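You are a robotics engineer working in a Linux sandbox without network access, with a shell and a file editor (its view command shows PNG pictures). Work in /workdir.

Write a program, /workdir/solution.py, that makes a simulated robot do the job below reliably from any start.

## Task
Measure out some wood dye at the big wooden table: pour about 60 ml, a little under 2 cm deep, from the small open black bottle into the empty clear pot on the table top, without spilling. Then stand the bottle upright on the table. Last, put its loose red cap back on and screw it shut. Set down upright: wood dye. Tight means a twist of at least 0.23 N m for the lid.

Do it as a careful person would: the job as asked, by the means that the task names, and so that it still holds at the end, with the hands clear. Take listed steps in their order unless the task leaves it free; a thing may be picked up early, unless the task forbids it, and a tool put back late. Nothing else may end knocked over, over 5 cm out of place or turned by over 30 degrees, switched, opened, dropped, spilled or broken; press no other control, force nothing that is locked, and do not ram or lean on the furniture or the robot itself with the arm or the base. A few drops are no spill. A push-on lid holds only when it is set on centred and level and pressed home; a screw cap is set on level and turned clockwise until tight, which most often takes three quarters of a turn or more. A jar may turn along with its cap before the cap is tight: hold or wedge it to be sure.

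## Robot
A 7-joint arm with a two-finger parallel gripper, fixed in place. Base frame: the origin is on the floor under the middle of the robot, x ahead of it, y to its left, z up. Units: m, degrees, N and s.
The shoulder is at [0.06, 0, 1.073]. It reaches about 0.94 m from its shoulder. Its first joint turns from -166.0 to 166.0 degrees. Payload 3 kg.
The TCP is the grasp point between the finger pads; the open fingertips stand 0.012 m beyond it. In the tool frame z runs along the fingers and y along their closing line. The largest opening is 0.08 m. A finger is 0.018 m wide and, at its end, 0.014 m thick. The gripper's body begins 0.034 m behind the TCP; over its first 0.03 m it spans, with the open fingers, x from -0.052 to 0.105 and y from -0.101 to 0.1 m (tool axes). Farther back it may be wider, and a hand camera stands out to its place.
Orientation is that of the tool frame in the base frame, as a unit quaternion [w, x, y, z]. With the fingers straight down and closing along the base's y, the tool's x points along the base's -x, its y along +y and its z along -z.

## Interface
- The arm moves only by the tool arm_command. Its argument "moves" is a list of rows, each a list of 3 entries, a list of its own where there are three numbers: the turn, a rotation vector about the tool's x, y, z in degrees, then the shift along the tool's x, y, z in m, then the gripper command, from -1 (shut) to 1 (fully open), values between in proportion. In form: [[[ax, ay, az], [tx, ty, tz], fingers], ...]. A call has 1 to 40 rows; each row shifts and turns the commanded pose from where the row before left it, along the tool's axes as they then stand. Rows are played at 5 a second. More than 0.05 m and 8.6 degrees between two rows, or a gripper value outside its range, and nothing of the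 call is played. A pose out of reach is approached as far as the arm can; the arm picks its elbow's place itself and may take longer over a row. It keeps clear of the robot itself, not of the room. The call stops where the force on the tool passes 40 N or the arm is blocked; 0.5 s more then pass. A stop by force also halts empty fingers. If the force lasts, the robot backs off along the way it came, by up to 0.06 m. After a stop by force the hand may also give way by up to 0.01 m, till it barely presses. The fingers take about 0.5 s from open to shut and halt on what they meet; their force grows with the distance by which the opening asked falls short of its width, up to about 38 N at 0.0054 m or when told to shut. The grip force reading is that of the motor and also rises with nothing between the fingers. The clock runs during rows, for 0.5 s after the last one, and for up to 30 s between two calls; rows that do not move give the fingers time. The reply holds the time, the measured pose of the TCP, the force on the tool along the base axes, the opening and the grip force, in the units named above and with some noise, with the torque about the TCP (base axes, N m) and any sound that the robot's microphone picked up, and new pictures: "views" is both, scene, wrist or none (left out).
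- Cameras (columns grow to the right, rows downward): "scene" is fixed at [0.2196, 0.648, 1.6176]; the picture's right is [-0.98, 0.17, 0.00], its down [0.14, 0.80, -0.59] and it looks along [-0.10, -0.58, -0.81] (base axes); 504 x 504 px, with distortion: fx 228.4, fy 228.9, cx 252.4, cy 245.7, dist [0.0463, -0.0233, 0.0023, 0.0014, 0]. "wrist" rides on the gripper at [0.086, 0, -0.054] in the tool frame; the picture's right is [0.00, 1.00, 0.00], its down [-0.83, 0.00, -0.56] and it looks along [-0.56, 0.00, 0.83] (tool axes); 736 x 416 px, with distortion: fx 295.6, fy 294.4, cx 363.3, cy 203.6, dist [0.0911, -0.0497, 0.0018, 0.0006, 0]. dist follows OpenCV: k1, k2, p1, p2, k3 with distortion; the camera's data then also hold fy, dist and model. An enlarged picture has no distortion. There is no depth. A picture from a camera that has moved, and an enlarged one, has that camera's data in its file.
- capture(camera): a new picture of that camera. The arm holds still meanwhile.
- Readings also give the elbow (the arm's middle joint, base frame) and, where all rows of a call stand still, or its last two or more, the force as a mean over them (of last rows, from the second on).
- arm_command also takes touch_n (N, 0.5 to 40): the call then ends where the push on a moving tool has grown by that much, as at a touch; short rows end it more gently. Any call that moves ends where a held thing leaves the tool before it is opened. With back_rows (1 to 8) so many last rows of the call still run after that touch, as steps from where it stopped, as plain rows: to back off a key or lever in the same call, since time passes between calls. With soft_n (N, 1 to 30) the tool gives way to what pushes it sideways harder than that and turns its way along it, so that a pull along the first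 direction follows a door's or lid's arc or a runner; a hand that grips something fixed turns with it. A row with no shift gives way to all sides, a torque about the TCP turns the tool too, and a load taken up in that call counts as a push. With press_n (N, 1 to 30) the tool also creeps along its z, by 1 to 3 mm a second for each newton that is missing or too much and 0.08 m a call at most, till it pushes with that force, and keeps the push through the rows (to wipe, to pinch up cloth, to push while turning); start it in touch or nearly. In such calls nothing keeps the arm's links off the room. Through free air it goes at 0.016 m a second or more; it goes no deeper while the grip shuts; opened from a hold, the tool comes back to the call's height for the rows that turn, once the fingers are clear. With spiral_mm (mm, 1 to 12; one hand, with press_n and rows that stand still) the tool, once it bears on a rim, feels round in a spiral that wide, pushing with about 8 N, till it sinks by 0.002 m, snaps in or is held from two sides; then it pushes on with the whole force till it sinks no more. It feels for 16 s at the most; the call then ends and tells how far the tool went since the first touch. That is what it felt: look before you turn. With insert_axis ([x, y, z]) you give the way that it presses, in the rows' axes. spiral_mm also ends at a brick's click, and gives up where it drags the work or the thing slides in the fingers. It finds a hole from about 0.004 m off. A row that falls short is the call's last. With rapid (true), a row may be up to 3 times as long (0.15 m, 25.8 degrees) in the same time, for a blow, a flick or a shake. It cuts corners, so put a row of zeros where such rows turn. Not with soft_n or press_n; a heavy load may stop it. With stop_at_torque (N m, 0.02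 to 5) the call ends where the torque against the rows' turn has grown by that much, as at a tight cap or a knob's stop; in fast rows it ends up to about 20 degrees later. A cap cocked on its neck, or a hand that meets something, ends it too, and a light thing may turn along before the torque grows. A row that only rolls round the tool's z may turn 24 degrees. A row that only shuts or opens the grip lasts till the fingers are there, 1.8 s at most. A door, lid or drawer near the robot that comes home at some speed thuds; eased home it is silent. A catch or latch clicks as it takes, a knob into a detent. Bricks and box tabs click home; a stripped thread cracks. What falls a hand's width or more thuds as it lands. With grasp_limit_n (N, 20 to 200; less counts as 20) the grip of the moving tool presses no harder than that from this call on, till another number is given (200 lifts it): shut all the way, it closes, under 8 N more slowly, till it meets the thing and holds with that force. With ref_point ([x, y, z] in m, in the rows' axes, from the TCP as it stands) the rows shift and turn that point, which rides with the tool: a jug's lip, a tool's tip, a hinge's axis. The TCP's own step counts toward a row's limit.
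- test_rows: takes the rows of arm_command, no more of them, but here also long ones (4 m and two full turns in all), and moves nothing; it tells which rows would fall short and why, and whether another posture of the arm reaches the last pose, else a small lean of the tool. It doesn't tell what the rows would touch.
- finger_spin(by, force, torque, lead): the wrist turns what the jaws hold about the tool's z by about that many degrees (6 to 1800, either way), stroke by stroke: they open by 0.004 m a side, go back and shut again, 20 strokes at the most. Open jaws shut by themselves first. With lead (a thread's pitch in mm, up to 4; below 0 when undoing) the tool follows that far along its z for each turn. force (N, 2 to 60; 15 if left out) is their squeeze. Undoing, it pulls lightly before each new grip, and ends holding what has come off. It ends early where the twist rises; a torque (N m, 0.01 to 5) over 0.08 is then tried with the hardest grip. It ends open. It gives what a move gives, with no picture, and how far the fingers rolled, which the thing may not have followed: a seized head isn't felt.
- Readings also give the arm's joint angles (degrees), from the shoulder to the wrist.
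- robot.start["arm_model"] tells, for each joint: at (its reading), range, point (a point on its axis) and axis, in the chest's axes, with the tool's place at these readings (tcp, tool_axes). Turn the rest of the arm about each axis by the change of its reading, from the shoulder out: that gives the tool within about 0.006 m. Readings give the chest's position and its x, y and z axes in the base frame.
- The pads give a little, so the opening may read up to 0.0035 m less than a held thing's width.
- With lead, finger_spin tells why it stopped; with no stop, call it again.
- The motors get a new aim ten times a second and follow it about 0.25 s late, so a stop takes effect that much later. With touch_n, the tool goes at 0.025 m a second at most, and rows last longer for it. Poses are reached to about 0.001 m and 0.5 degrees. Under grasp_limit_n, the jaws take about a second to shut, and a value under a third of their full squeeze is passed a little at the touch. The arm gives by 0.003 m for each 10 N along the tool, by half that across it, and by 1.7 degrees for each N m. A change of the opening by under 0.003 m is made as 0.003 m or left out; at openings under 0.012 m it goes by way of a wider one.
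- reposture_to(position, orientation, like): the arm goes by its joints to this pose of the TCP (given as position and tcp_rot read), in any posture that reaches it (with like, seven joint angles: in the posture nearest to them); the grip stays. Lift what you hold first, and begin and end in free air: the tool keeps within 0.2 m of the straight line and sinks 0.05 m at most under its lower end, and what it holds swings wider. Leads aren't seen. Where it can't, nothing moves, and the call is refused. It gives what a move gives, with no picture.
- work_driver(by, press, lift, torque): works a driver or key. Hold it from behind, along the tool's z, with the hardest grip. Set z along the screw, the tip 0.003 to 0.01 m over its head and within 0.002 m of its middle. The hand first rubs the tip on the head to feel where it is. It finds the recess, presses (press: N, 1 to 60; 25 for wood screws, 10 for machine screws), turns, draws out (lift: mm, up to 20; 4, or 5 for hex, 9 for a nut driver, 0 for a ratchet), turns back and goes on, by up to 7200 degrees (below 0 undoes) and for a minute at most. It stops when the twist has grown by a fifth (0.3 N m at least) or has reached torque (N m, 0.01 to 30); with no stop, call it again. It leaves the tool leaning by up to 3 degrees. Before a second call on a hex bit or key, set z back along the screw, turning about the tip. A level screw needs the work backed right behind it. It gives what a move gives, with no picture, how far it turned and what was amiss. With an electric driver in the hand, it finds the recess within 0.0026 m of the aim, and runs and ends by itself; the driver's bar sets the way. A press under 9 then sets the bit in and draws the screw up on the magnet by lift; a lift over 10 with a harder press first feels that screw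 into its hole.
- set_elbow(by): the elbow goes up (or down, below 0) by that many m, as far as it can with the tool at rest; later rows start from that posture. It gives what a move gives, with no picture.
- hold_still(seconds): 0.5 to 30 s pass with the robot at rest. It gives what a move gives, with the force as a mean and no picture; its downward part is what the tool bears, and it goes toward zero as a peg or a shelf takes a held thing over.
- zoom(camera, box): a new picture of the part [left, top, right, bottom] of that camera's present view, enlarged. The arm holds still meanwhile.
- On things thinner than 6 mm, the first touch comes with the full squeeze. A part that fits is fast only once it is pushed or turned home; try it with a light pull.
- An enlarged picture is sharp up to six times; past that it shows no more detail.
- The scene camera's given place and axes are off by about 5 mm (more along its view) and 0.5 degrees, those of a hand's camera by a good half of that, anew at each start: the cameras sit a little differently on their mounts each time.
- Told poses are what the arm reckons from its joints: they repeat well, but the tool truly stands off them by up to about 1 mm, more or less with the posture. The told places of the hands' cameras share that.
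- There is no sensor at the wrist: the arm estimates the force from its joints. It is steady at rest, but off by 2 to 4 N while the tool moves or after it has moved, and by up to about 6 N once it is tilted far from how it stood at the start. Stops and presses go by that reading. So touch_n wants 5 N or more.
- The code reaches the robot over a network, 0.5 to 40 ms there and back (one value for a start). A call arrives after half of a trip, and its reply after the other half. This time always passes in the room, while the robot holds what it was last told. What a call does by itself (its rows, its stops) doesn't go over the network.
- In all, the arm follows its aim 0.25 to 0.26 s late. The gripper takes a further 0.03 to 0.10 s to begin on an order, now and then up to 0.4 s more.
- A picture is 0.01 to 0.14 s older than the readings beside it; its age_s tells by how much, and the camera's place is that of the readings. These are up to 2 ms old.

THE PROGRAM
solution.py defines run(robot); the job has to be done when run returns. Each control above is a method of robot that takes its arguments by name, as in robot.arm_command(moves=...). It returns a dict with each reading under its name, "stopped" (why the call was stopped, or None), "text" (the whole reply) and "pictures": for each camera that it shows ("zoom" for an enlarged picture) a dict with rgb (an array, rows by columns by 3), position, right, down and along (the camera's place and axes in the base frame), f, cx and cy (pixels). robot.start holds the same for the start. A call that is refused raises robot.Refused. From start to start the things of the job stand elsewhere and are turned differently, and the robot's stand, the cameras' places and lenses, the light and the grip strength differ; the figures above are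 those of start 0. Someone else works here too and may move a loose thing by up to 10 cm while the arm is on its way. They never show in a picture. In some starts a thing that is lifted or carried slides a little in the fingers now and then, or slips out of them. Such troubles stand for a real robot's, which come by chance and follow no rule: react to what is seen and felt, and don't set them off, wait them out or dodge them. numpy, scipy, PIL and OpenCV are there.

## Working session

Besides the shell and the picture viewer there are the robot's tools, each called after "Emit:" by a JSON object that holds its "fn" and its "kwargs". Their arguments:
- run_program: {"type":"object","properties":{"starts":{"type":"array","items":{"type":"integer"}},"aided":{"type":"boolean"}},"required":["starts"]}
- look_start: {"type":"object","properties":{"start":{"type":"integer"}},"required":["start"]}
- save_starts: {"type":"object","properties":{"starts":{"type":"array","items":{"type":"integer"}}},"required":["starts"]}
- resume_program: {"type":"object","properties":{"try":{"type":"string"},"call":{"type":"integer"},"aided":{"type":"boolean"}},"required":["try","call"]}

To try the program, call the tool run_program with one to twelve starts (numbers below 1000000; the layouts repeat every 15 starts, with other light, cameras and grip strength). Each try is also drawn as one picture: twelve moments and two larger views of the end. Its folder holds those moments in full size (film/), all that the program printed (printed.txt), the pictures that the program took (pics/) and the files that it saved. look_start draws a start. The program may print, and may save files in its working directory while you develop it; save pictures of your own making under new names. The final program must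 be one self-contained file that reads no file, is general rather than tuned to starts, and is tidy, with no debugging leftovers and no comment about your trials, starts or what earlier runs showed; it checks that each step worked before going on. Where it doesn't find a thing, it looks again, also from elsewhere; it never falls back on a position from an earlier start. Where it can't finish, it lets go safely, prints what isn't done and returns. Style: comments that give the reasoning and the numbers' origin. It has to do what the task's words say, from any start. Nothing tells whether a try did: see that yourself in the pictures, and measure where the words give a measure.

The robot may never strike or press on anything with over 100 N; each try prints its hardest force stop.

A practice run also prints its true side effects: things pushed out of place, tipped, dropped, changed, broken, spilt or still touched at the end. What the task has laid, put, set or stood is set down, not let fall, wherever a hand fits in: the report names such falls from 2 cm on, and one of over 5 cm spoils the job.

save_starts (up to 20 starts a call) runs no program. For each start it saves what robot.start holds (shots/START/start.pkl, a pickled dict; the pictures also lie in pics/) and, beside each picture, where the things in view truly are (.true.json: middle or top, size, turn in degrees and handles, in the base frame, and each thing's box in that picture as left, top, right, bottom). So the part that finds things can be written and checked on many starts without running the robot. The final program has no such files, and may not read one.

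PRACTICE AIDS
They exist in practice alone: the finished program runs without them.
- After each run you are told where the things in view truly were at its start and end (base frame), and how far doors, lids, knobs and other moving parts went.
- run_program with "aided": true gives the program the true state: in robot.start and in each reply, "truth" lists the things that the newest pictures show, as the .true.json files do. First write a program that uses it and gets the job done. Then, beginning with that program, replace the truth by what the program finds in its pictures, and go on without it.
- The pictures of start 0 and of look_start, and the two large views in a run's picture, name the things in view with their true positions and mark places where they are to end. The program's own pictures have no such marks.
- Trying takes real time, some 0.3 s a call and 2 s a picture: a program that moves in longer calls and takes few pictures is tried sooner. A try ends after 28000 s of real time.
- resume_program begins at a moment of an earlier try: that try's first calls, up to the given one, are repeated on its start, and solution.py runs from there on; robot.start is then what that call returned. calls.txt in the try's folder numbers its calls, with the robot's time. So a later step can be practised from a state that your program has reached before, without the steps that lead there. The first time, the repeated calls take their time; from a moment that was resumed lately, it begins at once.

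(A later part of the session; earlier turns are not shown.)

```bash
cd /workdir/dev; cat parts/3_pictures.py parts/4_eye.py
```

```text
# -------------------------------------------------------------------------------------- pictures

class View:
    """A wrist picture.  `mount` is the camera's shift and turn off its told seat, in its own axes;
    all views share that array, so each gains from every later calibration."""

    def __init__(self, picture, told_place, told_axes, mount):
        self.rgb = picture["rgb"]
        self.size = np.array(self.rgb.shape[1::-1])
        self.focal = np.array([picture["f"], picture.get("fy", picture["f"])])
        self.centre = np.array([picture["cx"], picture["cy"]])
        self.dist = np.array(picture.get("dist", np.zeros(5)), float)
        self.told_place, self.told_axes, self.mount = told_place, told_axes, mount

    @property
    def place(self):
        return self.told_place + self.told_axes @ self.mount[:3]

    @property
    def axes(self):
        return self.told_axes @ turned(self.mount[3:])

    def project(self, points):
        local = (points - self.place) @ self.axes
        x, y = (local[..., i] / np.maximum(local[..., 2], 1e-3) for i in (0, 1))
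        k1, k2, p1, p2, k3 = self.dist
        r2 = np.minimum(x * x + y * y, 2.5)     # beyond the corners the polynomial folds back
        gain = 1 + r2 * (k1 + r2 * (k2 + r2 * k3))
        bent = [x * gain + 2 * p1 * x * y + p2 * (r2 + 2 * x * x),
                y * gain + 2 * p2 * x * y + p1 * (r2 + 2 * y * y)]
        return (np.stack(bent, -1) * self.focal + self.centre).astype(np.float32)

    def own_rays(self, pixels):
        """Rays through the pixels in the camera's axes."""
        flat = (np.reshape(pixels, (-1, 1, 2)) - self.centre) / self.focal
        flat = cv2.undistortPoints(flat, np.eye(3), self.dist)[:, 0]
        return np.column_stack([flat, np.ones(len(flat))])

    def shows(self, points):
        """Which points fall in the picture, above its lowest 30 % where the fingers are."""
        pixels = self.project(points)
        return np.all((pixels > 2) & (pixels < self.size * (1, 0.7) - 3), axis=-1)

    def sample(self, image, points):
        return cv2.remap(image, self.project(points), None, cv2.INTER_LINEAR,
                         borderMode=cv2.BORDER_REPLICATE)

    def light(self):
        """Log brightness: differences in it don't depend on the exposure."""
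        return np.log(self.rgb.mean(2, dtype=np.float32) + 20)


def slopes(image):
    return np.dstack([cv2.Sobel(image, -1, 1, 0), cv2.Sobel(image, -1, 0, 1)]) / 8


# ------------------------------------------------------------------------------------- red discs

def red_regions(rgb, least):
    """Contours of at least `least` points.  Wood and rust are red too, but have more green than
    blue, which counts against them."""
    red, green, blue = cv2.split(cv2.GaussianBlur(rgb.astype(np.float32), (0, 0), 0.7))
    excess = red - np.maximum(green, blue) - 1.5 * np.maximum(green - blue, 0)
    mask = (excess > 0.18 * (red + 25)).astype(np.uint8)
    contours, _ = cv2.findContours(mask, cv2.RETR_EXTERNAL, cv2.CHAIN_APPROX_NONE)
    return [contour for contour in contours if len(contour) >= least], mask


def misses(disc, origin, rays):
    """How far rays pass outside the outline of a disc that lies level about (0, 0, 0)."""
    top, bottom = (origin[:2] + rays[:, :2] * ((z - origin[2]) / rays[:, 2:])
                   for z in (disc.half, -disc.half))
    run = bottom - top
    share = np.clip(-np.sum(top * run, 1) / (np.sum(run * run, 1) + 1e-12), 0, 1)
    nearest = top + run * share[:, None]
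    radius = np.linalg.norm(nearest, axis=1) + 1e-9
    # A level distance is foreshortened for a slanting ray.
    outward = np.sum(nearest * rays[:, :2], 1) / radius
    return (radius - disc.radius) * np.abs(rays[:, 2]) / np.hypot(rays[:, 2], outward)


def robust_fit(residuals, first, x_scale=0.001):
    """Least squares for an outline.  A red thing behind the disc may have joined it, so points
    that miss by more than the edge's 0.1 mm of scatter are first damped, then all but dropped."""
    for loss in ("soft_l1", "cauchy"):
        best = least_squares(residuals, first, loss=loss, f_scale=0.0001, x_scale=x_scale, max_nfev=50)
        first = best.x
    return best


class Outline:
    """The outer edge of a red region.  Only points on its convex hull count, since the neck or a
    finger may hide a part."""

    def __init__(self, view, contour, mask):
        hull = cv2.convexHull(contour)
        pixels = contour[::max(1, len(contour) // 200), 0].astype(float)
        outer = [cv2.pointPolygonTest(hull, tuple(pixel), True) < 1.5 for pixel in pixels]
        framed = np.all((pixels > 1) & (pixels < view.size - 2), axis=1)
        self.view = view
        self.own_rays = view.own_rays(pixels)[outer & framed]
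        self.solid = mask[cv2.fillConvexPoly(np.zeros_like(mask), hull, 1) > 0].mean()

    def rays(self):
        return self.own_rays @ self.view.axes.T

    def misses(self, disc, centre):
        return misses(disc, self.view.place - centre, self.rays())

    def fit(self, disc, z=None):
        """The disc's centre, at the height z if that is known; None if this is no such disc."""
        if len(self.own_rays) < 40 or (self.solid < 0.7) != disc.hollow:
            return None

        # The outline's widest span is about the disc's diameter, which gives the range.
        origin, rays = self.view.place, self.rays()
        rays /= np.linalg.norm(rays, axis=1, keepdims=True)
        spans = np.linalg.norm(rays[:, None] - rays, axis=2)
        a, b = np.unravel_index(spans.argmax(), spans.shape)
        rough = origin + (rays[a] + rays[b]) * disc.radius / spans[a, b]

        def farther(centre):
            return np.linalg.norm(centre - origin) / np.linalg.norm(rough - origin)

        def solve(centre, first):
            return robust_fit(lambda x: self.misses(disc, centre(x)) / farther(centre(x)), first)

        # A true disc fits to 0.3 mm nearly all round.  Its thickness adds up to a sixth to the
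        # span; a fit nearer than the span says is of a scrap, whose range can't be trusted.
        free = solve(np.array, rough)
        if np.mean(np.abs(free.fun) < 0.0003) < 0.7 or not 0.95 < farther(free.x) < 1.25:
            return None
        self.own_rays = self.own_rays[np.abs(free.fun) < 0.001]
        if z is None:
            return free.x
        if abs(free.x[2] - z) > 0.15 * np.linalg.norm(free.x - origin):
            return None
        return at_height(solve(lambda xy: at_height(xy, z), free.x[:2]).x, z)


def outlines(view):
    contours, mask = red_regions(view.rgb, 100)
    return [Outline(view, contour, mask) for contour in contours]


class Mark:
    """A red disc at one place, with all the outlines seen of it there."""

    def __init__(self, disc, centre):
        self.disc, self.centre = disc, centre
        self.outlines = []

    @property
    def foot(self):
        return self.centre - self.disc.height * UP


# --------------------------------------------------------------------------------- the clear pot

def ring_filter(radius, cell):
    """Weights that average over a ring, and the ring's outward directions."""
    size = int(radius / cell) + 3
    y, x = np.mgrid[-size:size + 1, -size:size + 1].astype(np.float32)
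    distance = np.hypot(x, y) + 1e-6
    weights = np.exp(-0.5 * ((distance - radius / cell) / 0.6) ** 2)
    return weights / weights.sum(), x / distance, y / distance


def pot_votes(view, grid, cell):
    """For each point of the table, how much it looks like the pot's foot: the floor is a disc
    lighter than the wood, the rim a thin light line.  Only the edges' directions count, so faint
    ones weigh as much as strong ones; each of the two gives at most 1."""
    def plan(height):
        return cv2.GaussianBlur(view.sample(view.light(), grid + height * UP), (0, 0), 0.8)

    def over_ring(image, weights):
        return cv2.filter2D(image, -1, weights)

    slope = slopes(plan(POT_FLOOR))
    slope /= np.linalg.norm(slope, axis=2, keepdims=True) + 0.008
    ring, x, y = ring_filter(POT_FLOOR_RADIUS, cell)
    floor = -over_ring(slope[..., 0], ring * x) - over_ring(slope[..., 1], ring * y)

    image = plan(POT_HEIGHT)
    xx, yy, xy = (cv2.Sobel(image, -1, *order) / 4 for order in ((2, 0), (0, 2), (1, 1)))
    strength = np.sqrt(xx * xx + yy * yy + 2 * xy * xy) + 0.008
    ring, x, y = ring_filter(np.mean(POT_RIM_RADII), cell)
    rim = -(over_ring(xx / strength, ring * x * x) + over_ring(yy / strength, ring * y * y)
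            + over_ring(xy / strength, 2 * ring * x * y))
    return floor + rim


def find_pot(views, middle):
    """The pot's foot within 0.6 of `middle`, or None.  Floor and rim line up in several views only
    for a thing of the pot's height: it scores about 1.4, other round things up to 0.7."""
    cell = 0.002
    grid = plan_grid(middle, (0.6, 0.6), cell)
    votes = count = 0
    for view in views:
        seen = view.shows(grid) & view.shows(grid + POT_HEIGHT * UP)
        votes, count = votes + seen * pot_votes(view, grid, cell), count + seen
    score = votes / np.maximum(count, 2)
    best = np.unravel_index(score.argmax(), score.shape)
    return grid[best] if score[best] > 0.95 else None


class Edges:
    """The edges of an enlarged picture, each with about the same weight however faint it is."""

    def __init__(self, view, blur):
        slope = slopes(cv2.GaussianBlur(view.light(), (0, 0), blur))
        self.view = view
        self.field = slope / (np.linalg.norm(slope, axis=2, keepdims=True) + 0.004)

    def inward(self, arcs):
        """For each arc (a row of points): 1 if it gets lighter inward all along, -1 if darker."""
        along = np.gradient(self.view.project(arcs), axis=1)
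        along /= np.linalg.norm(along, axis=2, keepdims=True) + 1e-6
        slope = self.view.sample(self.field, arcs)
        return np.mean(slope[..., 0] * along[..., 1] - slope[..., 1] * along[..., 0], axis=1)


def fit_pot(view, foot, rim_weight=1.0):
    """The pot's foot within 8 mm of `foot`, and how well the pot's circles fit there (-1 to 1)."""
    edges = Edges(view, 1.5)
    feet = plan_grid(foot, (0.008, 0.008), 0.0003).reshape(-1, 1, 3)
    floor = edges.inward(feet + circle(POT_FLOOR_RADIUS, POT_FLOOR))
    inner, outer = (edges.inward(feet + circle(radius, POT_HEIGHT)) for radius in POT_RIM_RADII)
    score = (floor + rim_weight * (outer - inner)) / (1 + 2 * rim_weight)
    return feet[score.argmax(), 0], score.max()


def liquid_depth(view, foot):
    """The depth at which the liquid meets the pot's wall, or None if no such line shows.

    The liquid is as clear as the pot, but its meniscus is a dark ring.  The ring's outer edge has
    to show on the near wall and on the far one, so the two matches are multiplied: that gives about
    0.5 on a meniscus and under 0.05 elsewhere."""
    edges = Edges(view, 1.2)
    towards = np.degrees(np.arctan2(*(view.place - foot)[1::-1]))
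    # Lower than 2 mm, the floor's own edge is in the way; the ring's size is known to 1 mm.
    depths, wider = np.meshgrid(np.arange(0.002, 0.045, 0.0002), np.arange(-0.0004, 0.0013, 0.0004))
    depths = depths.reshape(-1, 1)
    radii = pot_radius(depths) + wider.reshape(-1, 1)
    near, far = (edges.inward(foot + circle(radii, POT_FLOOR + depths, way + np.arange(-60, 61, 2)))
                 for way in (towards, towards + 180))
    score = np.minimum(near, 0) * np.minimum(far, 0)
    return depths[score.argmax(), 0] if score.max() > 0.15 else None


def ripple(view, foot):
    """How uneven the pot's floor looks from above: under 0.005 when dry, over 0.007 once liquid
    runs onto it, and 0 while too little of it shows."""
    grid = plan_grid(foot + POT_FLOOR * UP, (0.03, 0.03), 0.0003)
    light = view.sample(view.light(), grid)
    # Leave out the floor's edge, and the black bottle, which hides a part of it.
    floor = (apart(grid, foot) < 0.028) & (light > np.percentile(light, 90) - 0.4)
    floor = ndimage.minimum_filter(floor, 11)
    if floor.mean() < 0.1:
        return 0.0
    slope = np.linalg.norm(slopes(cv2.GaussianBlur(light, (0, 0), 1.3)), axis=2)
    return np.percentile(slope[floor], 70)


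# ---------------------------------------------------------------------------------- the height map

def stereo_points(a, b, table):
    """Points and their colours from two overhead views at one height.  Both are laid flat on the
    table's plane with their rows along the baseline, so what stands higher shifts along the rows."""
    cell = 0.0015
    baseline = apart(a.place, b.place)
    grid = plan_grid(at_height((a.place + b.place) / 2, table), (0.5, 0.4), cell, b.place - a.place)
    # Shifts from -0.8 to 1.6 baselines reach from the room's floor to 0.25 over the table.
    least = -int(0.8 * baseline / cell)
    span = 16 * int(np.ceil(2.4 * baseline / cell / 16))
    plans = [view.sample(view.rgb, grid) for view in (a, b)]
    matcher = cv2.StereoSGBM_create(least, span, 5, P1=600, P2=3600, disp12MaxDiff=1,
                                    uniquenessRatio=10, speckleWindowSize=60, speckleRange=2,
                                    mode=cv2.STEREO_SGBM_MODE_HH4)
    padded = [np.pad(plan, ((0, 0), (span, span), (0, 0))) for plan in plans]
    shift = matcher.compute(*padded)[:, span:-span] / 16
    partner = np.clip(np.arange(shift.shape[1]) - np.rint(shift).astype(int), 0, shift.shape[1] - 1)
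    good = (shift >= least) & a.shows(grid) & np.take_along_axis(b.shows(grid), partner, 1)
    scale = baseline / (baseline + shift[good] * cell)
    return a.place + (grid[good] - a.place) * scale[:, None], plans[0][good]


class HeightMap:
    """What stands on the table, and where its wood is bare; the discs in `without` are left out."""
    CELL = 0.005
    FLAT = 0.012        # lower things are lost in the map's noise
    LOW = 0.020         # lower things pass under the hand

    def __init__(self, views, middle, without):
        self.grid = plan_grid(middle, (0.5, 0.5), self.CELL)
        shape = self.grid.shape[:2]
        layers, colour = [], np.zeros(shape + (3,))
        for a, b in combinations(views, 2):
            if not 0.05 < apart(a.place, b.place) < 0.17:
                continue
            points, colours = stereo_points(a, b, middle[2])
            cells = np.rint((points - self.grid[0, 0])[:, 1::-1] / self.CELL).astype(int)
            inside = np.all((cells >= 0) & (cells < shape), axis=1)
            cells, colours, heights = cells[inside], colours[inside], points[inside, 2] - middle[2]
            require(np.mean(np.abs(heights) < 0.02) > 0.05, "no table shows under the bottle")
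            heights -= np.median(heights[np.abs(heights) < 0.02])       # each pair's own bias
            layers.append(np.full(shape, -np.inf))
            np.maximum.at(layers[-1], tuple(cells.T), heights)
            level = np.abs(heights) < self.FLAT
            np.add.at(colour, tuple(cells[level].T), colours[level])
        # A false match seldom comes twice, and then only as a speck: a height counts where two pairs
        # of views and four neighbouring cells agree on it, on a patch of 4 cm2 or more.
        agreed = np.sort(layers, axis=0)[-2]
        self.height = np.minimum(agreed, ndimage.rank_filter(agreed, -4, size=3))
        left_out = np.any([apart(self.grid, foot) < radius for foot, radius in without], axis=0)
        self.height[left_out] = 0
        patches, _ = ndimage.label(self.height > self.LOW)
        self.height[(patches > 0) & (np.bincount(patches.ravel())[patches] < 16)] = self.LOW

        level = ndimage.binary_opening(np.abs(self.height) < self.FLAT, np.ones((3, 3)))
        labels, _ = ndimage.label(level)
        require(level.any(), "no table shows under the bottle")
        wood = labels == np.bincount(labels[level]).argmax()
        # The top is convex, which fills in the parts of it that things hide.
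        hull = cv2.convexHull(np.argwhere(wood)[:, ::-1].astype(np.int32))
        self.top = cv2.fillConvexPoly(np.zeros(shape, np.uint8), hull, 1) > 0
        # A flat rag or sheet differs from the wood in hue alone.
        hue = colour / (colour.sum(2, keepdims=True) + 1e-9)
        odd = np.linalg.norm(hue - np.median(hue[wood], axis=0), axis=2) > 0.06
        self.covered = level & odd & ~left_out

    def obstacles(self):
        """Points up the sides and over the tops of whatever stands on the table."""
        return np.concatenate([(self.grid + (self.height.clip(0)[..., None] - drop) * UP)
                               [self.height - drop > self.LOW] for drop in np.arange(0, 0.3, 0.02)])

    def free_spots(self, radius, also_taken):
        """Points 1 cm apart with so much bare wood all round them."""
        taken = ndimage.binary_opening((self.height > self.FLAT) | self.covered, np.ones((2, 2)))
        for foot, size in also_taken:
            taken |= apart(self.grid, foot) < size
        room = ndimage.distance_transform_edt(self.top & ~taken) * self.CELL
        return self.grid[::2, ::2][room[::2, ::2] > radius]


def clearance(points, boxes, poses):
    """The least distance between the points and the boxes of the hand at these poses, up to 0.05."""
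    least = 0.05
    for place, axes in poses:
        local = (points - place) @ axes
        local = local[np.all(np.abs(local[:, :2]) < 0.16, axis=1)]
        for low, high, rounding in boxes:
            outside = np.maximum(np.maximum(np.subtract(low, local), local - high), 0)
            least = np.min(np.linalg.norm(outside, axis=1) - rounding, initial=least)
    return least


def roomiest(options, room, enough=0.025):
    """The first option with enough room, or else the one with the most; and its room."""
    best, most = None, -1.0
    for option in options:
        gap = room(option)
        if gap > most:
            best, most = option, gap
        if gap >= enough:
            break
    return best, most


# ------------------------------------------------------------------------------- the wrist camera

class Eye:
    """Takes the pictures, and keeps the marks by which mount and table are calibrated."""

    def __init__(self, arm):
        self.arm = arm
        self.lens = arm.robot.start["pictures"]["wrist"]
        # The camera's told seat in the tool frame.  Its place is reckoned from the TCP's reading,
        # since that is what the hand is steered by.
        self.seat = (self.lens["position"] - arm.place) @ arm.axes
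        self.facing = arm.axes.T @ self.told_axes(self.lens)
        self.mount = np.zeros(6)
        self.table = None
        self.marks = []

    @staticmethod
    def told_axes(picture):
        return np.column_stack([picture["right"], picture["down"], picture["along"]])

    def view(self, picture, axes=None):
        axes = self.told_axes(picture) if axes is None else axes
        return View(picture, self.arm.place + self.arm.axes @ self.seat, axes, self.mount)

    def pose_for(self, target, axes, distance, farthest):
        """The pose that has `target` in the middle of the picture, as far as the arm reaches."""
        return within_reach(target - axes @ (self.seat + distance * self.facing[:, 2]), farthest), axes

    def capture(self):
        self.arm.wait()     # the hand creeps by some 0.5 mm after a move
        return self.view(self.arm.robot.capture(camera="wrist")["pictures"]["wrist"])

    def enlarge(self, pixel, half):
        size = self.lens["rgb"].shape[1::-1]
        box = np.clip([pixel - half, pixel + half], 0, size).astype(int)
        reply = self.arm.robot.zoom(camera="wrist", box=box.ravel().tolist())
        return self.view(reply["pictures"]["zoom"])

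    def zoom(self, point, half):
        """An enlarged picture of what lies within `half` of the point."""
        self.arm.wait()
        whole = self.view(self.lens, self.arm.axes @ self.facing)
        pixel = whole.project(point)
        require(np.all((pixel > 0) & (pixel < whole.size)), "a thing is out of the camera's view")
        return self.enlarge(pixel, half * whole.focal / ((point - whole.place) @ whole.axes[:, 2]))

    def find(self, disc, whole):
        """Search the present view for a disc, enlarging each red patch that might be it."""
        z = None if self.table is None else self.table + disc.height
        contours, _ = red_regions(whole.rgb, 16)
        for contour in sorted(contours, key=len, reverse=True)[:12]:
            pixel, size = cv2.minEnclosingCircle(contour)
            ray = whole.own_rays(pixel)[0] @ whole.axes.T
            depth = disc.radius * whole.focal[0] / size
            if ray[2] > -0.2 or depth < 0.08:
                continue
            if z is not None and not 0.6 < depth * ray[2] / (z - whole.place[2]) < 2:
                continue
            for outline in outlines(self.enlarge(np.array(pixel), max(2 * size, 25))):
                centre = outline.fit(disc, z)
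                if centre is not None:
                    mark = Mark(disc, centre)
                    self.note(mark, outline)
                    return mark
        return None

    def locate(self, disc, near, within):
        """The outline and centre of a disc that is expected about `near`."""
        for outline in outlines(self.zoom(near, 0.025 + within)):
            centre = outline.fit(disc, near[2])
            if centre is not None and apart(centre, near) < within:
                return outline, centre
        raise Setback("the cap is not where it was" if disc is CAP else
                      "the bottle is not where it was")

    def follow(self, mark, within=0.005):
        """Check that a mark is still there, and return its centre by this look alone."""
        outline, centre = self.locate(mark.disc, mark.centre, within)
        self.note(mark, outline)
        return centre

    def note(self, mark, outline):
        """Add an outline; then fit mount, table and marks to all the outlines seen so far."""
        if not mark.outlines:
            self.marks.append(mark)
        mark.outlines.append(outline)
        if self.table is None:
            self.table = mark.foot[2]
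            return

        def residuals(x):
            self.mount[:], self.table = x[:6], x[6]
            # The mount is told to about 3 mm and 0.35 degrees; that weighs like a miss of 1 mm.
            parts = [x[:3] / 3, x[3:6] / 6]
            for each, xy in zip(self.marks, x[7:].reshape(-1, 2)):
                each.centre = at_height(xy, self.table + each.disc.height)
                parts += [seen.misses(each.disc, each.centre) for seen in each.outlines]
            return np.concatenate(parts)

        first = np.concatenate([self.mount, [self.table]] + [each.centre[:2] for each in self.marks])
        residuals(least_squares(residuals, first, loss="soft_l1", f_scale=0.0003,
                                x_scale=0.001, max_nfev=30).x)

    def held_collar(self, expected):
        """The held bottle's collar in the tool frame, and the bottle's lean about the jaws'
        closing line; None if the collar doesn't show."""
        view = self.zoom(self.arm.place + self.arm.axes @ expected, 0.03)
        origin = (view.place - self.arm.place) @ self.arm.axes
        for outline in outlines(view):
            rays = outline.rays() @ self.arm.axes

            def residuals(x):
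                level = turned([0, x[3], 0]) @ tool_axes(0, 0).T
                return misses(COLLAR, (origin - x[:3]) @ level, rays @ level)

            if len(rays) >= 40:
                best = robust_fit(residuals, np.append(expected, 0), [0.001, 0.001, 0.001, 0.02])
                fits = np.mean(np.abs(best.fun) < 0.0003) > 0.6
                if fits and np.linalg.norm(best.x[:3] - expected) < 0.03:
                    return best.x[:3], np.degrees(best.x[3]) - 0.5      # what an upright one reads
        return None

    def held_cap_edge(self, offset):
        """How far beyond the TCP the held cap's lower edge is: where the red ends on its near side.
        The cap's axis lies `offset` along the tool's x."""
        depths = np.arange(0.010, 0.030, 0.0002)
        side = np.stack(np.broadcast_arrays(offset + CAP.radius, [[-0.002], [0], [0.002]], depths), -1)
        view = self.zoom(self.arm.place + self.arm.axes @ side.mean(axis=(0, 1)), 0.025)
        _, mask = red_regions(view.rgb, 0)
        red = view.sample(mask, self.arm.place + side @ self.arm.axes.T).any(axis=0)
        require(red[0] and not red.all(), "the cap has slid in the fingers")
        return depths[red.argmin()]
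```

```bash
cd /workdir/dev; head -c 29000 parts/5_job.py
```

```text
# --------------------------------------------------------------------------------------- the job

# Headings of the level hand, counted from a thing's bearing, best first.  The arm holds its hand
# level this low only when it comes slantwise; beyond these ranges its elbow or wrist is at an end.
GRASP_SLANTS = (-35, -42, -28, -50, -58, -66, -74)
POUR_SLANTS = (-50, -58, -42, -66, -35, -74)
GAUGE_SLANTS = (-65, -72, -58, -80)

LEAST_ROOM = 0.003          # between hand and map, which draws things a few mm too fat anyway
FREE_AIR = 0.33             # over the table: changes of posture dip by up to 0.05
DOWN_REACH = 0.70           # how far out the fingers can point straight down at that height
WOUND_BACK = -195           # the last joint runs from -209 to 119 degrees
HOVER = 0.045               # cap and collar are aimed at from the same height, so errors cancel
SAFE_TILT = 60              # the bottle keeps 280 ml here, which is all that its straight part takes
GIVE = 0.0006               # m of commanded depth per N of press, arm and pads together


class Job:
    def __init__(self, robot):
        self.robot = robot
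        self.arm = Arm(robot)
        self.eye = Eye(self.arm)
        self.surveyed = False
        self.bottle = self.cap = self.pot = self.map = self.obstacles = self.ceiling = None
        self.carried = None                     # the mark of what is in the hand
        self.collar, self.lean = None, 0.0      # how the bottle sits in the hand
        self.cap_offset = 0.0                   # and how the cap does
        self.pot_floor = None                   # what the level is measured from
        self.pour_way, self.dry_ripple = None, 0.0
        self.poured, self.fill, self.tilt = 0.0, None, SAFE_TILT + 6.0
        self.measured = False

    def above(self, point, height):
        return at_height(point, self.eye.table + height)

    # ---- finding things

    def find_bottle(self):
        """Look from where the hand is, then from a ring of places round the robot, nearest first.
        Each look takes in some 70 degrees of that ring."""
        arm, eye = self.arm, self.eye
        bottle = eye.find(COLLAR, eye.capture())
        for way in sorted(range(-50, 111, 40), key=lambda way: abs(way - bearing(arm.place))):
            if not bottle:
                with suppress(self.robot.Refused):
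                    arm.swing_down(np.append(SHOULDER_XY, SHOULDER_Z + 0.23) + 0.5 * heading(way), 0)
                    bottle = eye.find(COLLAR, eye.capture())
        require(bottle, "the open bottle is not to be seen")
        return bottle

    def look_down_on(self, point, first=False):
        """An overhead view.  From 0.42 it takes in a metre of the table; the fingers hide its near
        side, so the camera stays a little short of the point."""
        way = bearing(point) - 15
        pose = self.eye.pose_for(point - 0.04 * heading(way), tool_axes(way, OVERHEAD_PITCH), 0.42, 0.80)
        if first:
            self.arm.swing_overhead(*pose)
        else:
            self.arm.move(pose)
        return self.eye.capture()

    def survey(self):
        """Find bottle, cap and pot, and map the table round them."""
        arm, eye = self.arm, self.eye
        if self.map is None:        # nothing has borne out the calibration yet
            eye = self.eye = Eye(arm)
        self.bottle, self.cap, pot = self.find_bottle(), None, None
        for roll in (50, -50):      # looks from two sides tell the mount's error from the bottle's place
            axes = fingers_down(self.bottle.centre, roll)
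            place, _ = eye.pose_for(self.bottle.centre, axes, 0.30, DOWN_REACH)
            arm.swing_down(at_height(place, max(place[2], SHOULDER_Z + 0.12)), roll)   # one look may err
            eye.follow(self.bottle, 0.04)

        views = []
        way = bearing(self.bottle.centre) - 15
        for ahead, left in ((0, 0.12), (0, 0), (0, -0.12), (0, -0.26), (0.15, -0.15), (0.15, 0),
                            (0.15, 0.15), (0, 0.26), (-0.12, 0.12), (-0.12, -0.12)):
            point = self.bottle.foot + ahead * heading(way) + left * heading(way + 90)
            views.append(self.look_down_on(point, first=not views))
            if len(views) <= 3:
                with suppress(Setback):     # a finger or a taller thing may hide it from here
                    eye.follow(self.bottle, 0.012)
            self.cap = self.cap or eye.find(CAP, views[-1])
            if len(views) >= 3:
                pot = find_pot(views, self.bottle.foot)
                if self.cap and pot is not None:
                    break
        require(self.cap, "the red cap is not to be seen")
        require(pot is not None, "the clear pot is not to be seen")

        views += [self.look_down_on(point) for point in np.linspace(self.bottle.foot, pot, 5)[1:]]
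        self.pot, score = fit_pot(eye.zoom(pot + POT_HEIGHT / 2 * UP, 0.07), pot)
        require(score > 0.4, "the pot is not where it was")
        self.pot_floor = None

        # Bottle and cap are going to be moved, and the pot's glass gives false depths.
        self.map = HeightMap(views, (self.bottle.foot + self.pot) / 2,
                             without=[(self.bottle.foot, BOTTLE_RADIUS + 0.015),
                                      (self.cap.foot, CAP.radius + 0.010),
                                      (self.pot, POT_RIM_RADII[1] + 0.012)])
        self.obstacles = self.map.obstacles()
        path = np.linspace(self.bottle.foot, self.pot, 8)
        near = apart(self.obstacles[:, None], path).min(axis=1) < 0.2
        tallest = self.obstacles[near, 2].max(initial=eye.table + BOTTLE_HEIGHT) - eye.table
        self.ceiling = tallest + 0.03       # what is carried goes over this
        self.surveyed = True

    def room(self, boxes, poses, bottle=None, pot=True):
        """The hand's clearance from the map, the pot, and the bottle if it stands at `bottle`."""
        points = [self.obstacles]
        if pot:
            points.append(upright_cylinder(self.pot, POT_RIM_RADII[1], POT_HEIGHT))
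        if bottle is not None:
            points.append(upright_cylinder(bottle, BOTTLE_RADIUS, BOTTLE_HEIGHT))
        return clearance(np.concatenate(points), boxes, poses)

    # ---- handling the bottle

    def grasp_way(self, foot):
        """The heading for the level hand at a bottle that stands at `foot`, and its room."""
        def room(way):
            return self.room(EMPTY_HAND, [(foot + BOTTLE_GRIP * UP - back * heading(way), tool_axes(way, 0))
                                          for back in (0, 0.05, 0.10)])
        return roomiest(bearing(foot) + np.array(GRASP_SLANTS), room)

    def take_bottle(self):
        arm, eye = self.arm, self.eye
        way, room = self.grasp_way(self.bottle.foot)
        require(room > LEAST_ROOM, "there is no room for the hand at the bottle")
        axes = tool_axes(way, 0)

        def short_of_it(back, height):
            return self.above(self.bottle.centre - back * heading(way), height), axes

        arm.swing_level(*short_of_it(0.12, FREE_AIR))
        # A touch would tip the bottle before it is felt, so look before each step towards it.
        for back, height in ((0.11, 0.20), (0.10, BOTTLE_GRIP + 0.02), (0.05, BOTTLE_GRIP),
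                             (0.002, BOTTLE_GRIP)):     # the palm stays 6 mm off the bottle
            arm.move(short_of_it(back, height), step=0.02)
            eye.follow(self.bottle, 0.008)
        self.collar, self.lean = (self.bottle.centre - arm.place) @ arm.axes, 0.0
        arm.fingers(SHUT)
        require(arm.holds(BOTTLE_RADIUS), "the fingers did not close on the bottle")
        self.carried = self.bottle
        # Try the grip just over the table, where a slip does no harm.
        arm.rise(arm.place[2] + 0.012, step=0.004)
        self.check_hold()
        arm.rise(eye.table + self.ceiling + BOTTLE_GRIP, step=0.02)
        self.check_hold()

    def see_hold(self):
        """Measure how the bottle sits in the hand, and tell whether that worked."""
        seen = self.eye.held_collar(self.collar)
        if seen:
            self.collar = seen[0]
            if abs(seen[1] - self.lean) > 1.0:      # less is within the measure's scatter
                self.lean = seen[1]
        return seen is not None

    def check_hold(self):
        self.see_hold()
        slid = COLLAR.height - BOTTLE_GRIP - self.collar[0]
        require(self.arm.holds(BOTTLE_RADIUS) and slid < 0.008 and abs(self.lean) < 6,
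                "the bottle has slid in the fingers")

    def carrying(self, foot, way, tilt=0):
        """The pose that puts the held bottle's foot there, with its mouth tilted towards `way`."""
        frame = tool_axes(way, tilt)
        axes = frame @ turned([0, -np.radians(self.lean), 0])
        return foot + COLLAR.height * frame[:, 0] - axes @ self.collar, axes

    def bottle_tilt(self):
        axis = self.arm.axes @ turned([0, np.radians(self.lean), 0])[:, 0]
        return np.degrees(np.arccos(min(axis[2], 1)))

    def carry_to(self, pose):
        """Right the bottle, and take it over everything to above this pose."""
        arm = self.arm
        tilt = self.bottle_tilt()
        if tilt > 10:
            arm.move(*[self.pour_pose(self.pour_way, less) for less in np.linspace(tilt, 0, 7)[1:]],
                     step=0.02, turn=4)
        z = self.eye.table + self.ceiling + BOTTLE_GRIP
        arm.rise(z, step=0.02)
        arm.move((at_height(pose[0], max(z, pose[0][2])), pose[1]), step=0.02, turn=4)

    def choose_spot(self):
        """Where to stand the bottle: near where it stood, on bare wood well inside the edge, since
        it is pressed on and wanders while its cap is tightened, and out of the way to the cap."""
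        spots = self.map.free_spots(BOTTLE_RADIUS + 0.022, [(self.pot, POT_RIM_RADII[1]),
                                                            (self.cap.foot, CAP.radius + 0.015)])
        spots = sorted((spot for spot in spots if 0.45 < reach(spot) < DOWN_REACH + 0.04),
                       key=lambda spot: apart(spot, self.bottle.foot) + 2 * max(0, reach(spot) - DOWN_REACH))

        def room(spot):
            screwing = [(self.above(spot, BOTTLE_HEIGHT), tool_axes(way, 90)) for way in range(0, 360, 45)]
            return min(self.grasp_way(spot)[1], self.cap_roll(spot)[1], self.room(HAND_AT_CAP, screwing))

        spot, most = roomiest(spots[:40], room, enough=0.010)
        return self.above(spot if most > LEAST_ROOM else self.bottle.foot, 0)

    def stand_bottle(self):
        arm, eye = self.arm, self.eye
        spot = self.choose_spot()
        way, _ = self.grasp_way(spot)
        self.carry_to(self.carrying(spot, way))
        unsure = 0 if self.see_hold() else 0.07     # it may then hang as low as by its neck
        place, axes = self.carrying(spot, way)
        arm.move((at_height(place, arm.aim[0][2]), axes))
        if arm.touch_down(place[2] + 0.012 + unsure, step=0.005, force=10):
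            self.map.covered |= apart(self.map.grid, spot) < BOTTLE_RADIUS
            raise Setback("something is in the way under the bottle")
        require(arm.touch_down(place[2] - 0.010), "the bottle does not reach the table")
        self.carried = None
        arm.fingers(OPEN)
        arm.move((arm.aim[0] - 0.06 * heading(way), arm.aim[1]), step=0.015)
        self.bottle = Mark(COLLAR, self.above(spot, COLLAR.height))
        eye.follow(self.bottle, 0.016)      # a collar at its full height: the bottle stands upright
        arm.rise(eye.table + FREE_AIR)

    # ---- pouring

    def pour_pose(self, way, tilt):
        """The lip over the pot's middle, as low as the bottle's shoulder clears the rim by 15 mm."""
        over = np.interp(tilt, (0, 45, 60, 70, 85, 95), (0.17, 0.085, 0.056, 0.04, 0.025, 0.02))
        short = np.interp(tilt, (0, SAFE_TILT), (0.05, 0.003))
        lip = self.pot + (POT_HEIGHT + over) * UP - short * heading(way)
        return self.carrying(lip - tool_axes(way, tilt) @ (BOTTLE_HEIGHT, 0, NECK_RADIUS), way, tilt)

    def gauge_pose(self, way):
        """Back and to the right of the pot: the camera sees its wall slantwise, past the bottle."""
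        return self.carrying(self.pot + tool_axes(way, 0) @ (0.03, 0.175, -0.146), way)

    def read_level(self, way):
        """How much is in the pot by its meniscus, or None if there is none to be seen."""
        pose = self.gauge_pose(way)
        self.carry_to(pose)
        self.arm.move(pose, step=0.02)
        self.arm.wait(1.0)
        view = self.eye.zoom(self.pot + 0.036 * UP, 0.065)
        foot, score = fit_pot(view, self.pot)
        require(score > 0.28, "the pot is not where it was")    # 0.4 or more on it, 0.2 off it
        if self.pot_floor is None:      # depths count from the floor's edge as this very view has it
            self.pot_floor, _ = fit_pot(view, foot, rim_weight=0)
        depth = liquid_depth(view, self.pot_floor)
        return None if depth is None else pot_ml(depth)

    def tip_to(self, tilt, seconds, turn):
        self.arm.move(self.pour_pose(self.pour_way, tilt), step=0.01, turn=turn)
        self.arm.wait(seconds)
        self.check_hold()       # a bottle that sags in the fingers is tilted less than the hand
        self.tilt = max(self.tilt, self.bottle_tilt())

    def pour(self):
        """Tip the bottle farther than before."""
        arm, way = self.arm, self.pour_way
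        self.carry_to(self.pour_pose(way, 0))
        arm.move(*[self.pour_pose(way, tilt) for tilt in (15, 30, 45, SAFE_TILT)], step=0.02, turn=4)
        self.check_hold()
        _, score = fit_pot(self.eye.zoom(self.pot + POT_HEIGHT / 2 * UP, 0.07), self.pot)
        require(score > 0.2, "the pot is not where it was")
        arm.move(self.pour_pose(way, self.tilt - 2), step=0.01, turn=3)

        if self.fill is not None:
            # The bottle empties down to what it keeps at its tilt; the last 4 ml are slow to come.
            rest = max(self.fill - WANTED_ML - 4, kept_ml(100) + 1)
            self.tip_to(brentq(lambda tilt: kept_ml(tilt) - rest, 30, 100), 4.0, turn=0.7)
            return

        # The black bottle hides its fill, so feel for it.  A degree lets out 10 ml at the most:
        # three steps can't pour much over 60 ml before the level is read, even if they go unseen.
        for tilt in self.tilt + np.array([2, 4, 6]):
            self.tip_to(tilt, 1.5, turn=1)
            now = ripple(self.eye.zoom(self.pot + POT_FLOOR * UP, 0.05), self.pot)
            if now > max(0.006, 1.7 * self.dry_ripple):
                self.tip_to(tilt + 1.5, 3.5, turn=1)        # deep enough for a meniscus to show
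                return
            self.dry_ripple = now
        arm.wait(2.0)

    def pour_dye(self):
        """Pour and read the level in turn.  One reading tells the bottle's fill, and with it the
        tilt for the rest."""
        slants = bearing(self.pot) + np.array(POUR_SLANTS)
        self.pour_way, pour_room = roomiest(slants, lambda way: self.room(
            HAND_WITH_BOTTLE, [self.pour_pose(way, tilt) for tilt in range(0, 101, 10)], pot=False))
        gauge_way, gauge_room = roomiest(bearing(self.pot) + np.array(GAUGE_SLANTS),
                                         lambda way: self.room(HAND_WITH_BOTTLE, [self.gauge_pose(way)]))
        require(min(pour_room, gauge_room) > LEAST_ROOM, "there is no room for the hand at the pot")

        self.poured = self.read_level(gauge_way) or self.poured
        while self.poured < WANTED_ML - TOLERANCE_ML:
            require(self.tilt < 99, f"the bottle is empty after {self.poured:.0f} ml")
            self.pour()
            level = self.read_level(gauge_way)
            if level is not None:
                self.poured, self.fill = level, level + kept_ml(self.tilt)
            elif self.fill is not None:
                print("The level in the pot can't be read; the amount is judged by the tilt alone.")
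                return
        print(f"The pot holds {self.poured:.0f} ml.")

    # ---- the cap

    def cap_roll(self, bottle_foot):
        """The wrist's roll for picking the cap up past the standing bottle, and its room."""
        def room(roll):
            pose = self.above(self.cap.centre, CAP_GRIP), fingers_down(self.cap.centre, roll)
            return self.room(HAND_AT_CAP, [pose], bottle=bottle_foot)
        return roomiest(range(-190, 105, 5), room)

    def take_cap(self):
        arm, eye = self.arm, self.eye
        roll, room = self.cap_roll(self.bottle.foot)
        require(room > LEAST_ROOM, "there is no room for the hand at the cap")
        axes = fingers_down(self.cap.centre, roll)
        arm.swing_down(within_reach(self.above(self.cap.centre, FREE_AIR), DOWN_REACH), roll)
        arm.grip = ROUND_CAP
        for height in (self.ceiling + 0.03, HOVER):
            arm.move((self.above(self.cap.centre, height), axes))
            centre = eye.follow(self.cap, 0.008)
        arm.move((self.above(centre, CAP_GRIP), axes), step=0.004)
        arm.fingers(SHUT)
        require(arm.holds(CAP.radius), "the fingers did not close on the cap")
        self.carried = self.cap
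        # The jaws centre the cap between them; across them it stays where it lay.
        self.cap_offset = (centre - arm.place) @ arm.axes[:, 0]
        arm.rise(arm.place[2] + 0.012, step=0.004)
        arm.rise(eye.table + self.ceiling + CAP_GRIP + 0.01, step=0.02)
        require(arm.holds(CAP.radius), "the cap has slid in the fingers")

    def put_cap_back(self):
        arm = self.arm
        z = self.eye.table + self.ceiling + CAP_GRIP + 0.01
        arm.rise(z)
        arm.wind(at_height(self.cap.centre, z), self.cap_roll(self.bottle.foot)[0])
        if not arm.touch_down(self.eye.table + CAP_GRIP + 0.012, step=0.005, force=10):
            arm.touch_down(self.eye.table + CAP_GRIP - 0.005)
        self.carried = None

    def seat_cap(self, shift):
        """Lower the cap over the neck, and tell whether it went on.  It has about 1 mm of play, so
        the collar is looked at from two opposite sides, where the camera's errors cancel."""
        arm, eye = self.arm, self.eye
        centres = []
        for roll in (WOUND_BACK + 180, WOUND_BACK):
            arm.wind(self.bottle.centre + HOVER * UP, roll)
            centres.append(eye.locate(COLLAR, self.bottle.centre, 0.006)[1])
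        self.bottle = Mark(COLLAR, np.mean(centres, axis=0))

        edge = eye.held_cap_edge(self.cap_offset)
        require(edge < CAP_GRIP + 0.007, "the cap has slid in the fingers")
        axes, rim = arm.aim[1], eye.table + BOTTLE_HEIGHT
        over = self.bottle.centre - axes[:, 0] * (self.cap_offset + shift)
        arm.move((at_height(over, rim + edge + 0.003), axes), step=0.004)
        arm.touch_down(rim + edge - 0.016)
        # Set on properly, its edge sinks 10 mm past the rim, to where the thread begins.
        seated = arm.place[2] - eye.held_cap_edge(self.cap_offset) < rim - 0.005
        if not seated:
            arm.rise(self.bottle.centre[2] + HOVER, step=0.01)
        return seated

    def look_at_capped_bottle(self):
        """Wind the wrist back over the capped bottle, and return the cap's centre."""
        arm, eye = self.arm, self.eye
        hover = BOTTLE_HEIGHT + HOVER
        arm.rise(eye.table + hover, step=0.01)
        arm.wind(self.above(self.bottle.centre, hover), WOUND_BACK)
        try:
            _, centre = eye.locate(CAP_ON_BOTTLE, self.above(self.bottle.centre, CAP_ON_BOTTLE.height), 0.015)
        except Setback:
            arm.rise(eye.table + FREE_AIR - 0.03)
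            found = eye.find(CAP_ON_BOTTLE, eye.capture())
            require(found, "the capped bottle is not to be seen")
            arm.wind(self.above(found.centre, hover), WOUND_BACK)
            _, centre = eye.locate(CAP_ON_BOTTLE, found.centre, 0.008)
        self.bottle = Mark(COLLAR, self.above(centre, COLLAR.height))
        return centre

    def ease_off(self):
        """Take the press off before the fingers open, or the hand would spring down."""
        arm = self.arm
        if arm.push > 5:
            arm.screw(0, -GIVE * (arm.push - 2), 5)
        arm.aim = arm.place, arm.axes

    # ---- the steps; each can be begun anew after a setback

    def measure_out(self):
        if not self.surveyed:
            self.survey()
        if not self.measured:
            self.take_bottle()
            self.pour_dye()
            self.measured = True
            self.stand_bottle()

    def put_cap_on(self):
        arm, eye = self.arm, self.eye
        if not self.surveyed:
            self.survey()
        if self.cap_roll(self.bottle.foot)[1] < LEAST_ROOM < self.cap_roll(None)[1]:
            self.take_bottle()      # it stands in the way
            self.stand_bottle()
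        self.take_cap()
        arm.wind(at_height(self.bottle.centre, arm.aim[0][2]), WOUND_BACK + 180)
        eye.follow(self.bottle, 0.008)
        # The jaws centre the cap between them, so a miss mostly lies across them: try both sides.
        for shift in (0, 0, 0.001, -0.001, 0.002, -0.002):
            if self.seat_cap(shift):
                self.carried = None
                return
            print("The cap stood on the rim.")
        raise Setback("the cap does not go on the neck")

    def screw_down(self):
        """Run the cap down its thread, which is two thirds of a turn long and 2.7 mm deep.  If the
        hand does not sink with it, grip anew and repeat; the tightening then has the last word."""
        arm = self.arm
        for _ in range(2):
            if not arm.holds(CAP.radius):
                centre = self.look_at_capped_bottle()
                arm.move((self.above(centre, BOTTLE_HEIGHT - 0.010 + CAP_GRIP), arm.aim[1]), step=0.004)
                arm.fingers(SHUT)
                require(arm.holds(CAP.radius), "the fingers did not close on the cap")
            before = arm.place[2]
            arm.screw(0, 0, 4, press_n=10)
            arm.screw(280, 0, 35, press_n=10)
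            sunk = before - arm.place[2]
            self.ease_off()
            arm.fingers(ROUND_CAP)
            if sunk > 0.0015:
                return

    def tighten(self):
        """With one hand, the bottle can only be held by pressing it on the table: that resists
        0.0066 N m for each N, so 0.23 N m needs 35 N.  The cap would slide through the jaws under
        that, so the fingertips stand on its top.  They turn it while the press grows up to the
        arm's own limit of 40 N; when the bottle turns along then, the cap is at about 0.26 N m."""
        arm, table = self.arm, self.eye.table
        on_top = table + BOTTLE_HEIGHT + 0.004 + FINGERTIP
        firm = 0
        for _ in range(5):
            centre = self.look_at_capped_bottle()
            arm.fingers(ON_CAP)
            arm.move((at_height(centre, on_top + 0.007), arm.aim[1]), step=0.004)
            require(arm.touch_down(on_top - 0.005), "the fingertips missed the cap")
            arm.screw(24, 0, 12, press_n=30)
            arm.screw(20, GIVE * (35 - arm.push), 8)
            # A resisting twist dies away at rest, which tells it from the reading's own error.
            twist = arm.twist
            if not arm.stopped:
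                arm.wait(2.5)
            resisted = abs(twist - arm.twist) > 0.06
            if not arm.stopped:
                arm.screw(80, 0.010, 40)
            firm += resisted and bool(arm.stopped or arm.push > 37)
            self.ease_off()
            if firm == 2:       # a second stroke, centred anew, makes up for one that sat askew
                self.look_at_capped_bottle()
                return
        raise Setback("the cap does not get tight")

    # ---- setbacks

    def let_go(self):
        """Set down what is carried, and take the empty hand up into free air."""
        arm, table = self.arm, self.eye.table
        if self.carried and arm.gap > 0.01:
            if self.carried.disc is CAP:
                self.put_cap_back()
            else:
                self.stand_bottle()
        self.carried = None
        if self.ceiling is not None and arm.place[2] < table + FREE_AIR - 0.02:
            self.ease_off()
            if arm.grip == SHUT:
                arm.fingers(OPEN if arm.axes[2, 2] > -0.9 else ROUND_CAP)
            arm.withdraw(arm.place - 0.04 * arm.axes[:, 2], step=0.01)
            arm.withdraw(at_height(arm.place, max(arm.place[2], table + self.ceiling + 0.03)), step=0.02)
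            arm.withdraw(within_reach(self.above(arm.place, FREE_AIR), DOWN_REACH), step=0.03)
            require(arm.place[2] > table + self.ceiling, "the hand does not come clear")
        arm.fingers(OPEN)

    def persist(self, step, tries):
        """Do a step, and after each setback clear the hand and begin it anew."""
        for attempt in range(tries):
            try:
                if attempt:
                    self.let_go()
                step()
                return True
            # The last three come of a picture that leaves nothing to reckon with.
            except (Setback, self.robot.Refused, ValueError, IndexError, cv2.error) as trouble:
                print(f"Setback: {trouble}.")
                self.surveyed = False
        return False


def run(robot):
    job = Job(robot)
    steps = [(job.measure_out, 6, "measuring out the dye and standing the bottle"),
             (job.put_cap_on, 5, "putting the cap on"),
             (job.screw_down, 3, "screwing it down"),
             (job.tighten, 3, "tightening it")]
    while steps and job.persist(*steps[0][:2]):
        steps.pop(0)
    if not job.persist(job.let_go, 2):
        steps.append((None, 0, "taking the hand away"))
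    print("Not done: " + "; ".join(step[2] for step in steps) + "." if steps else "Done.")
```

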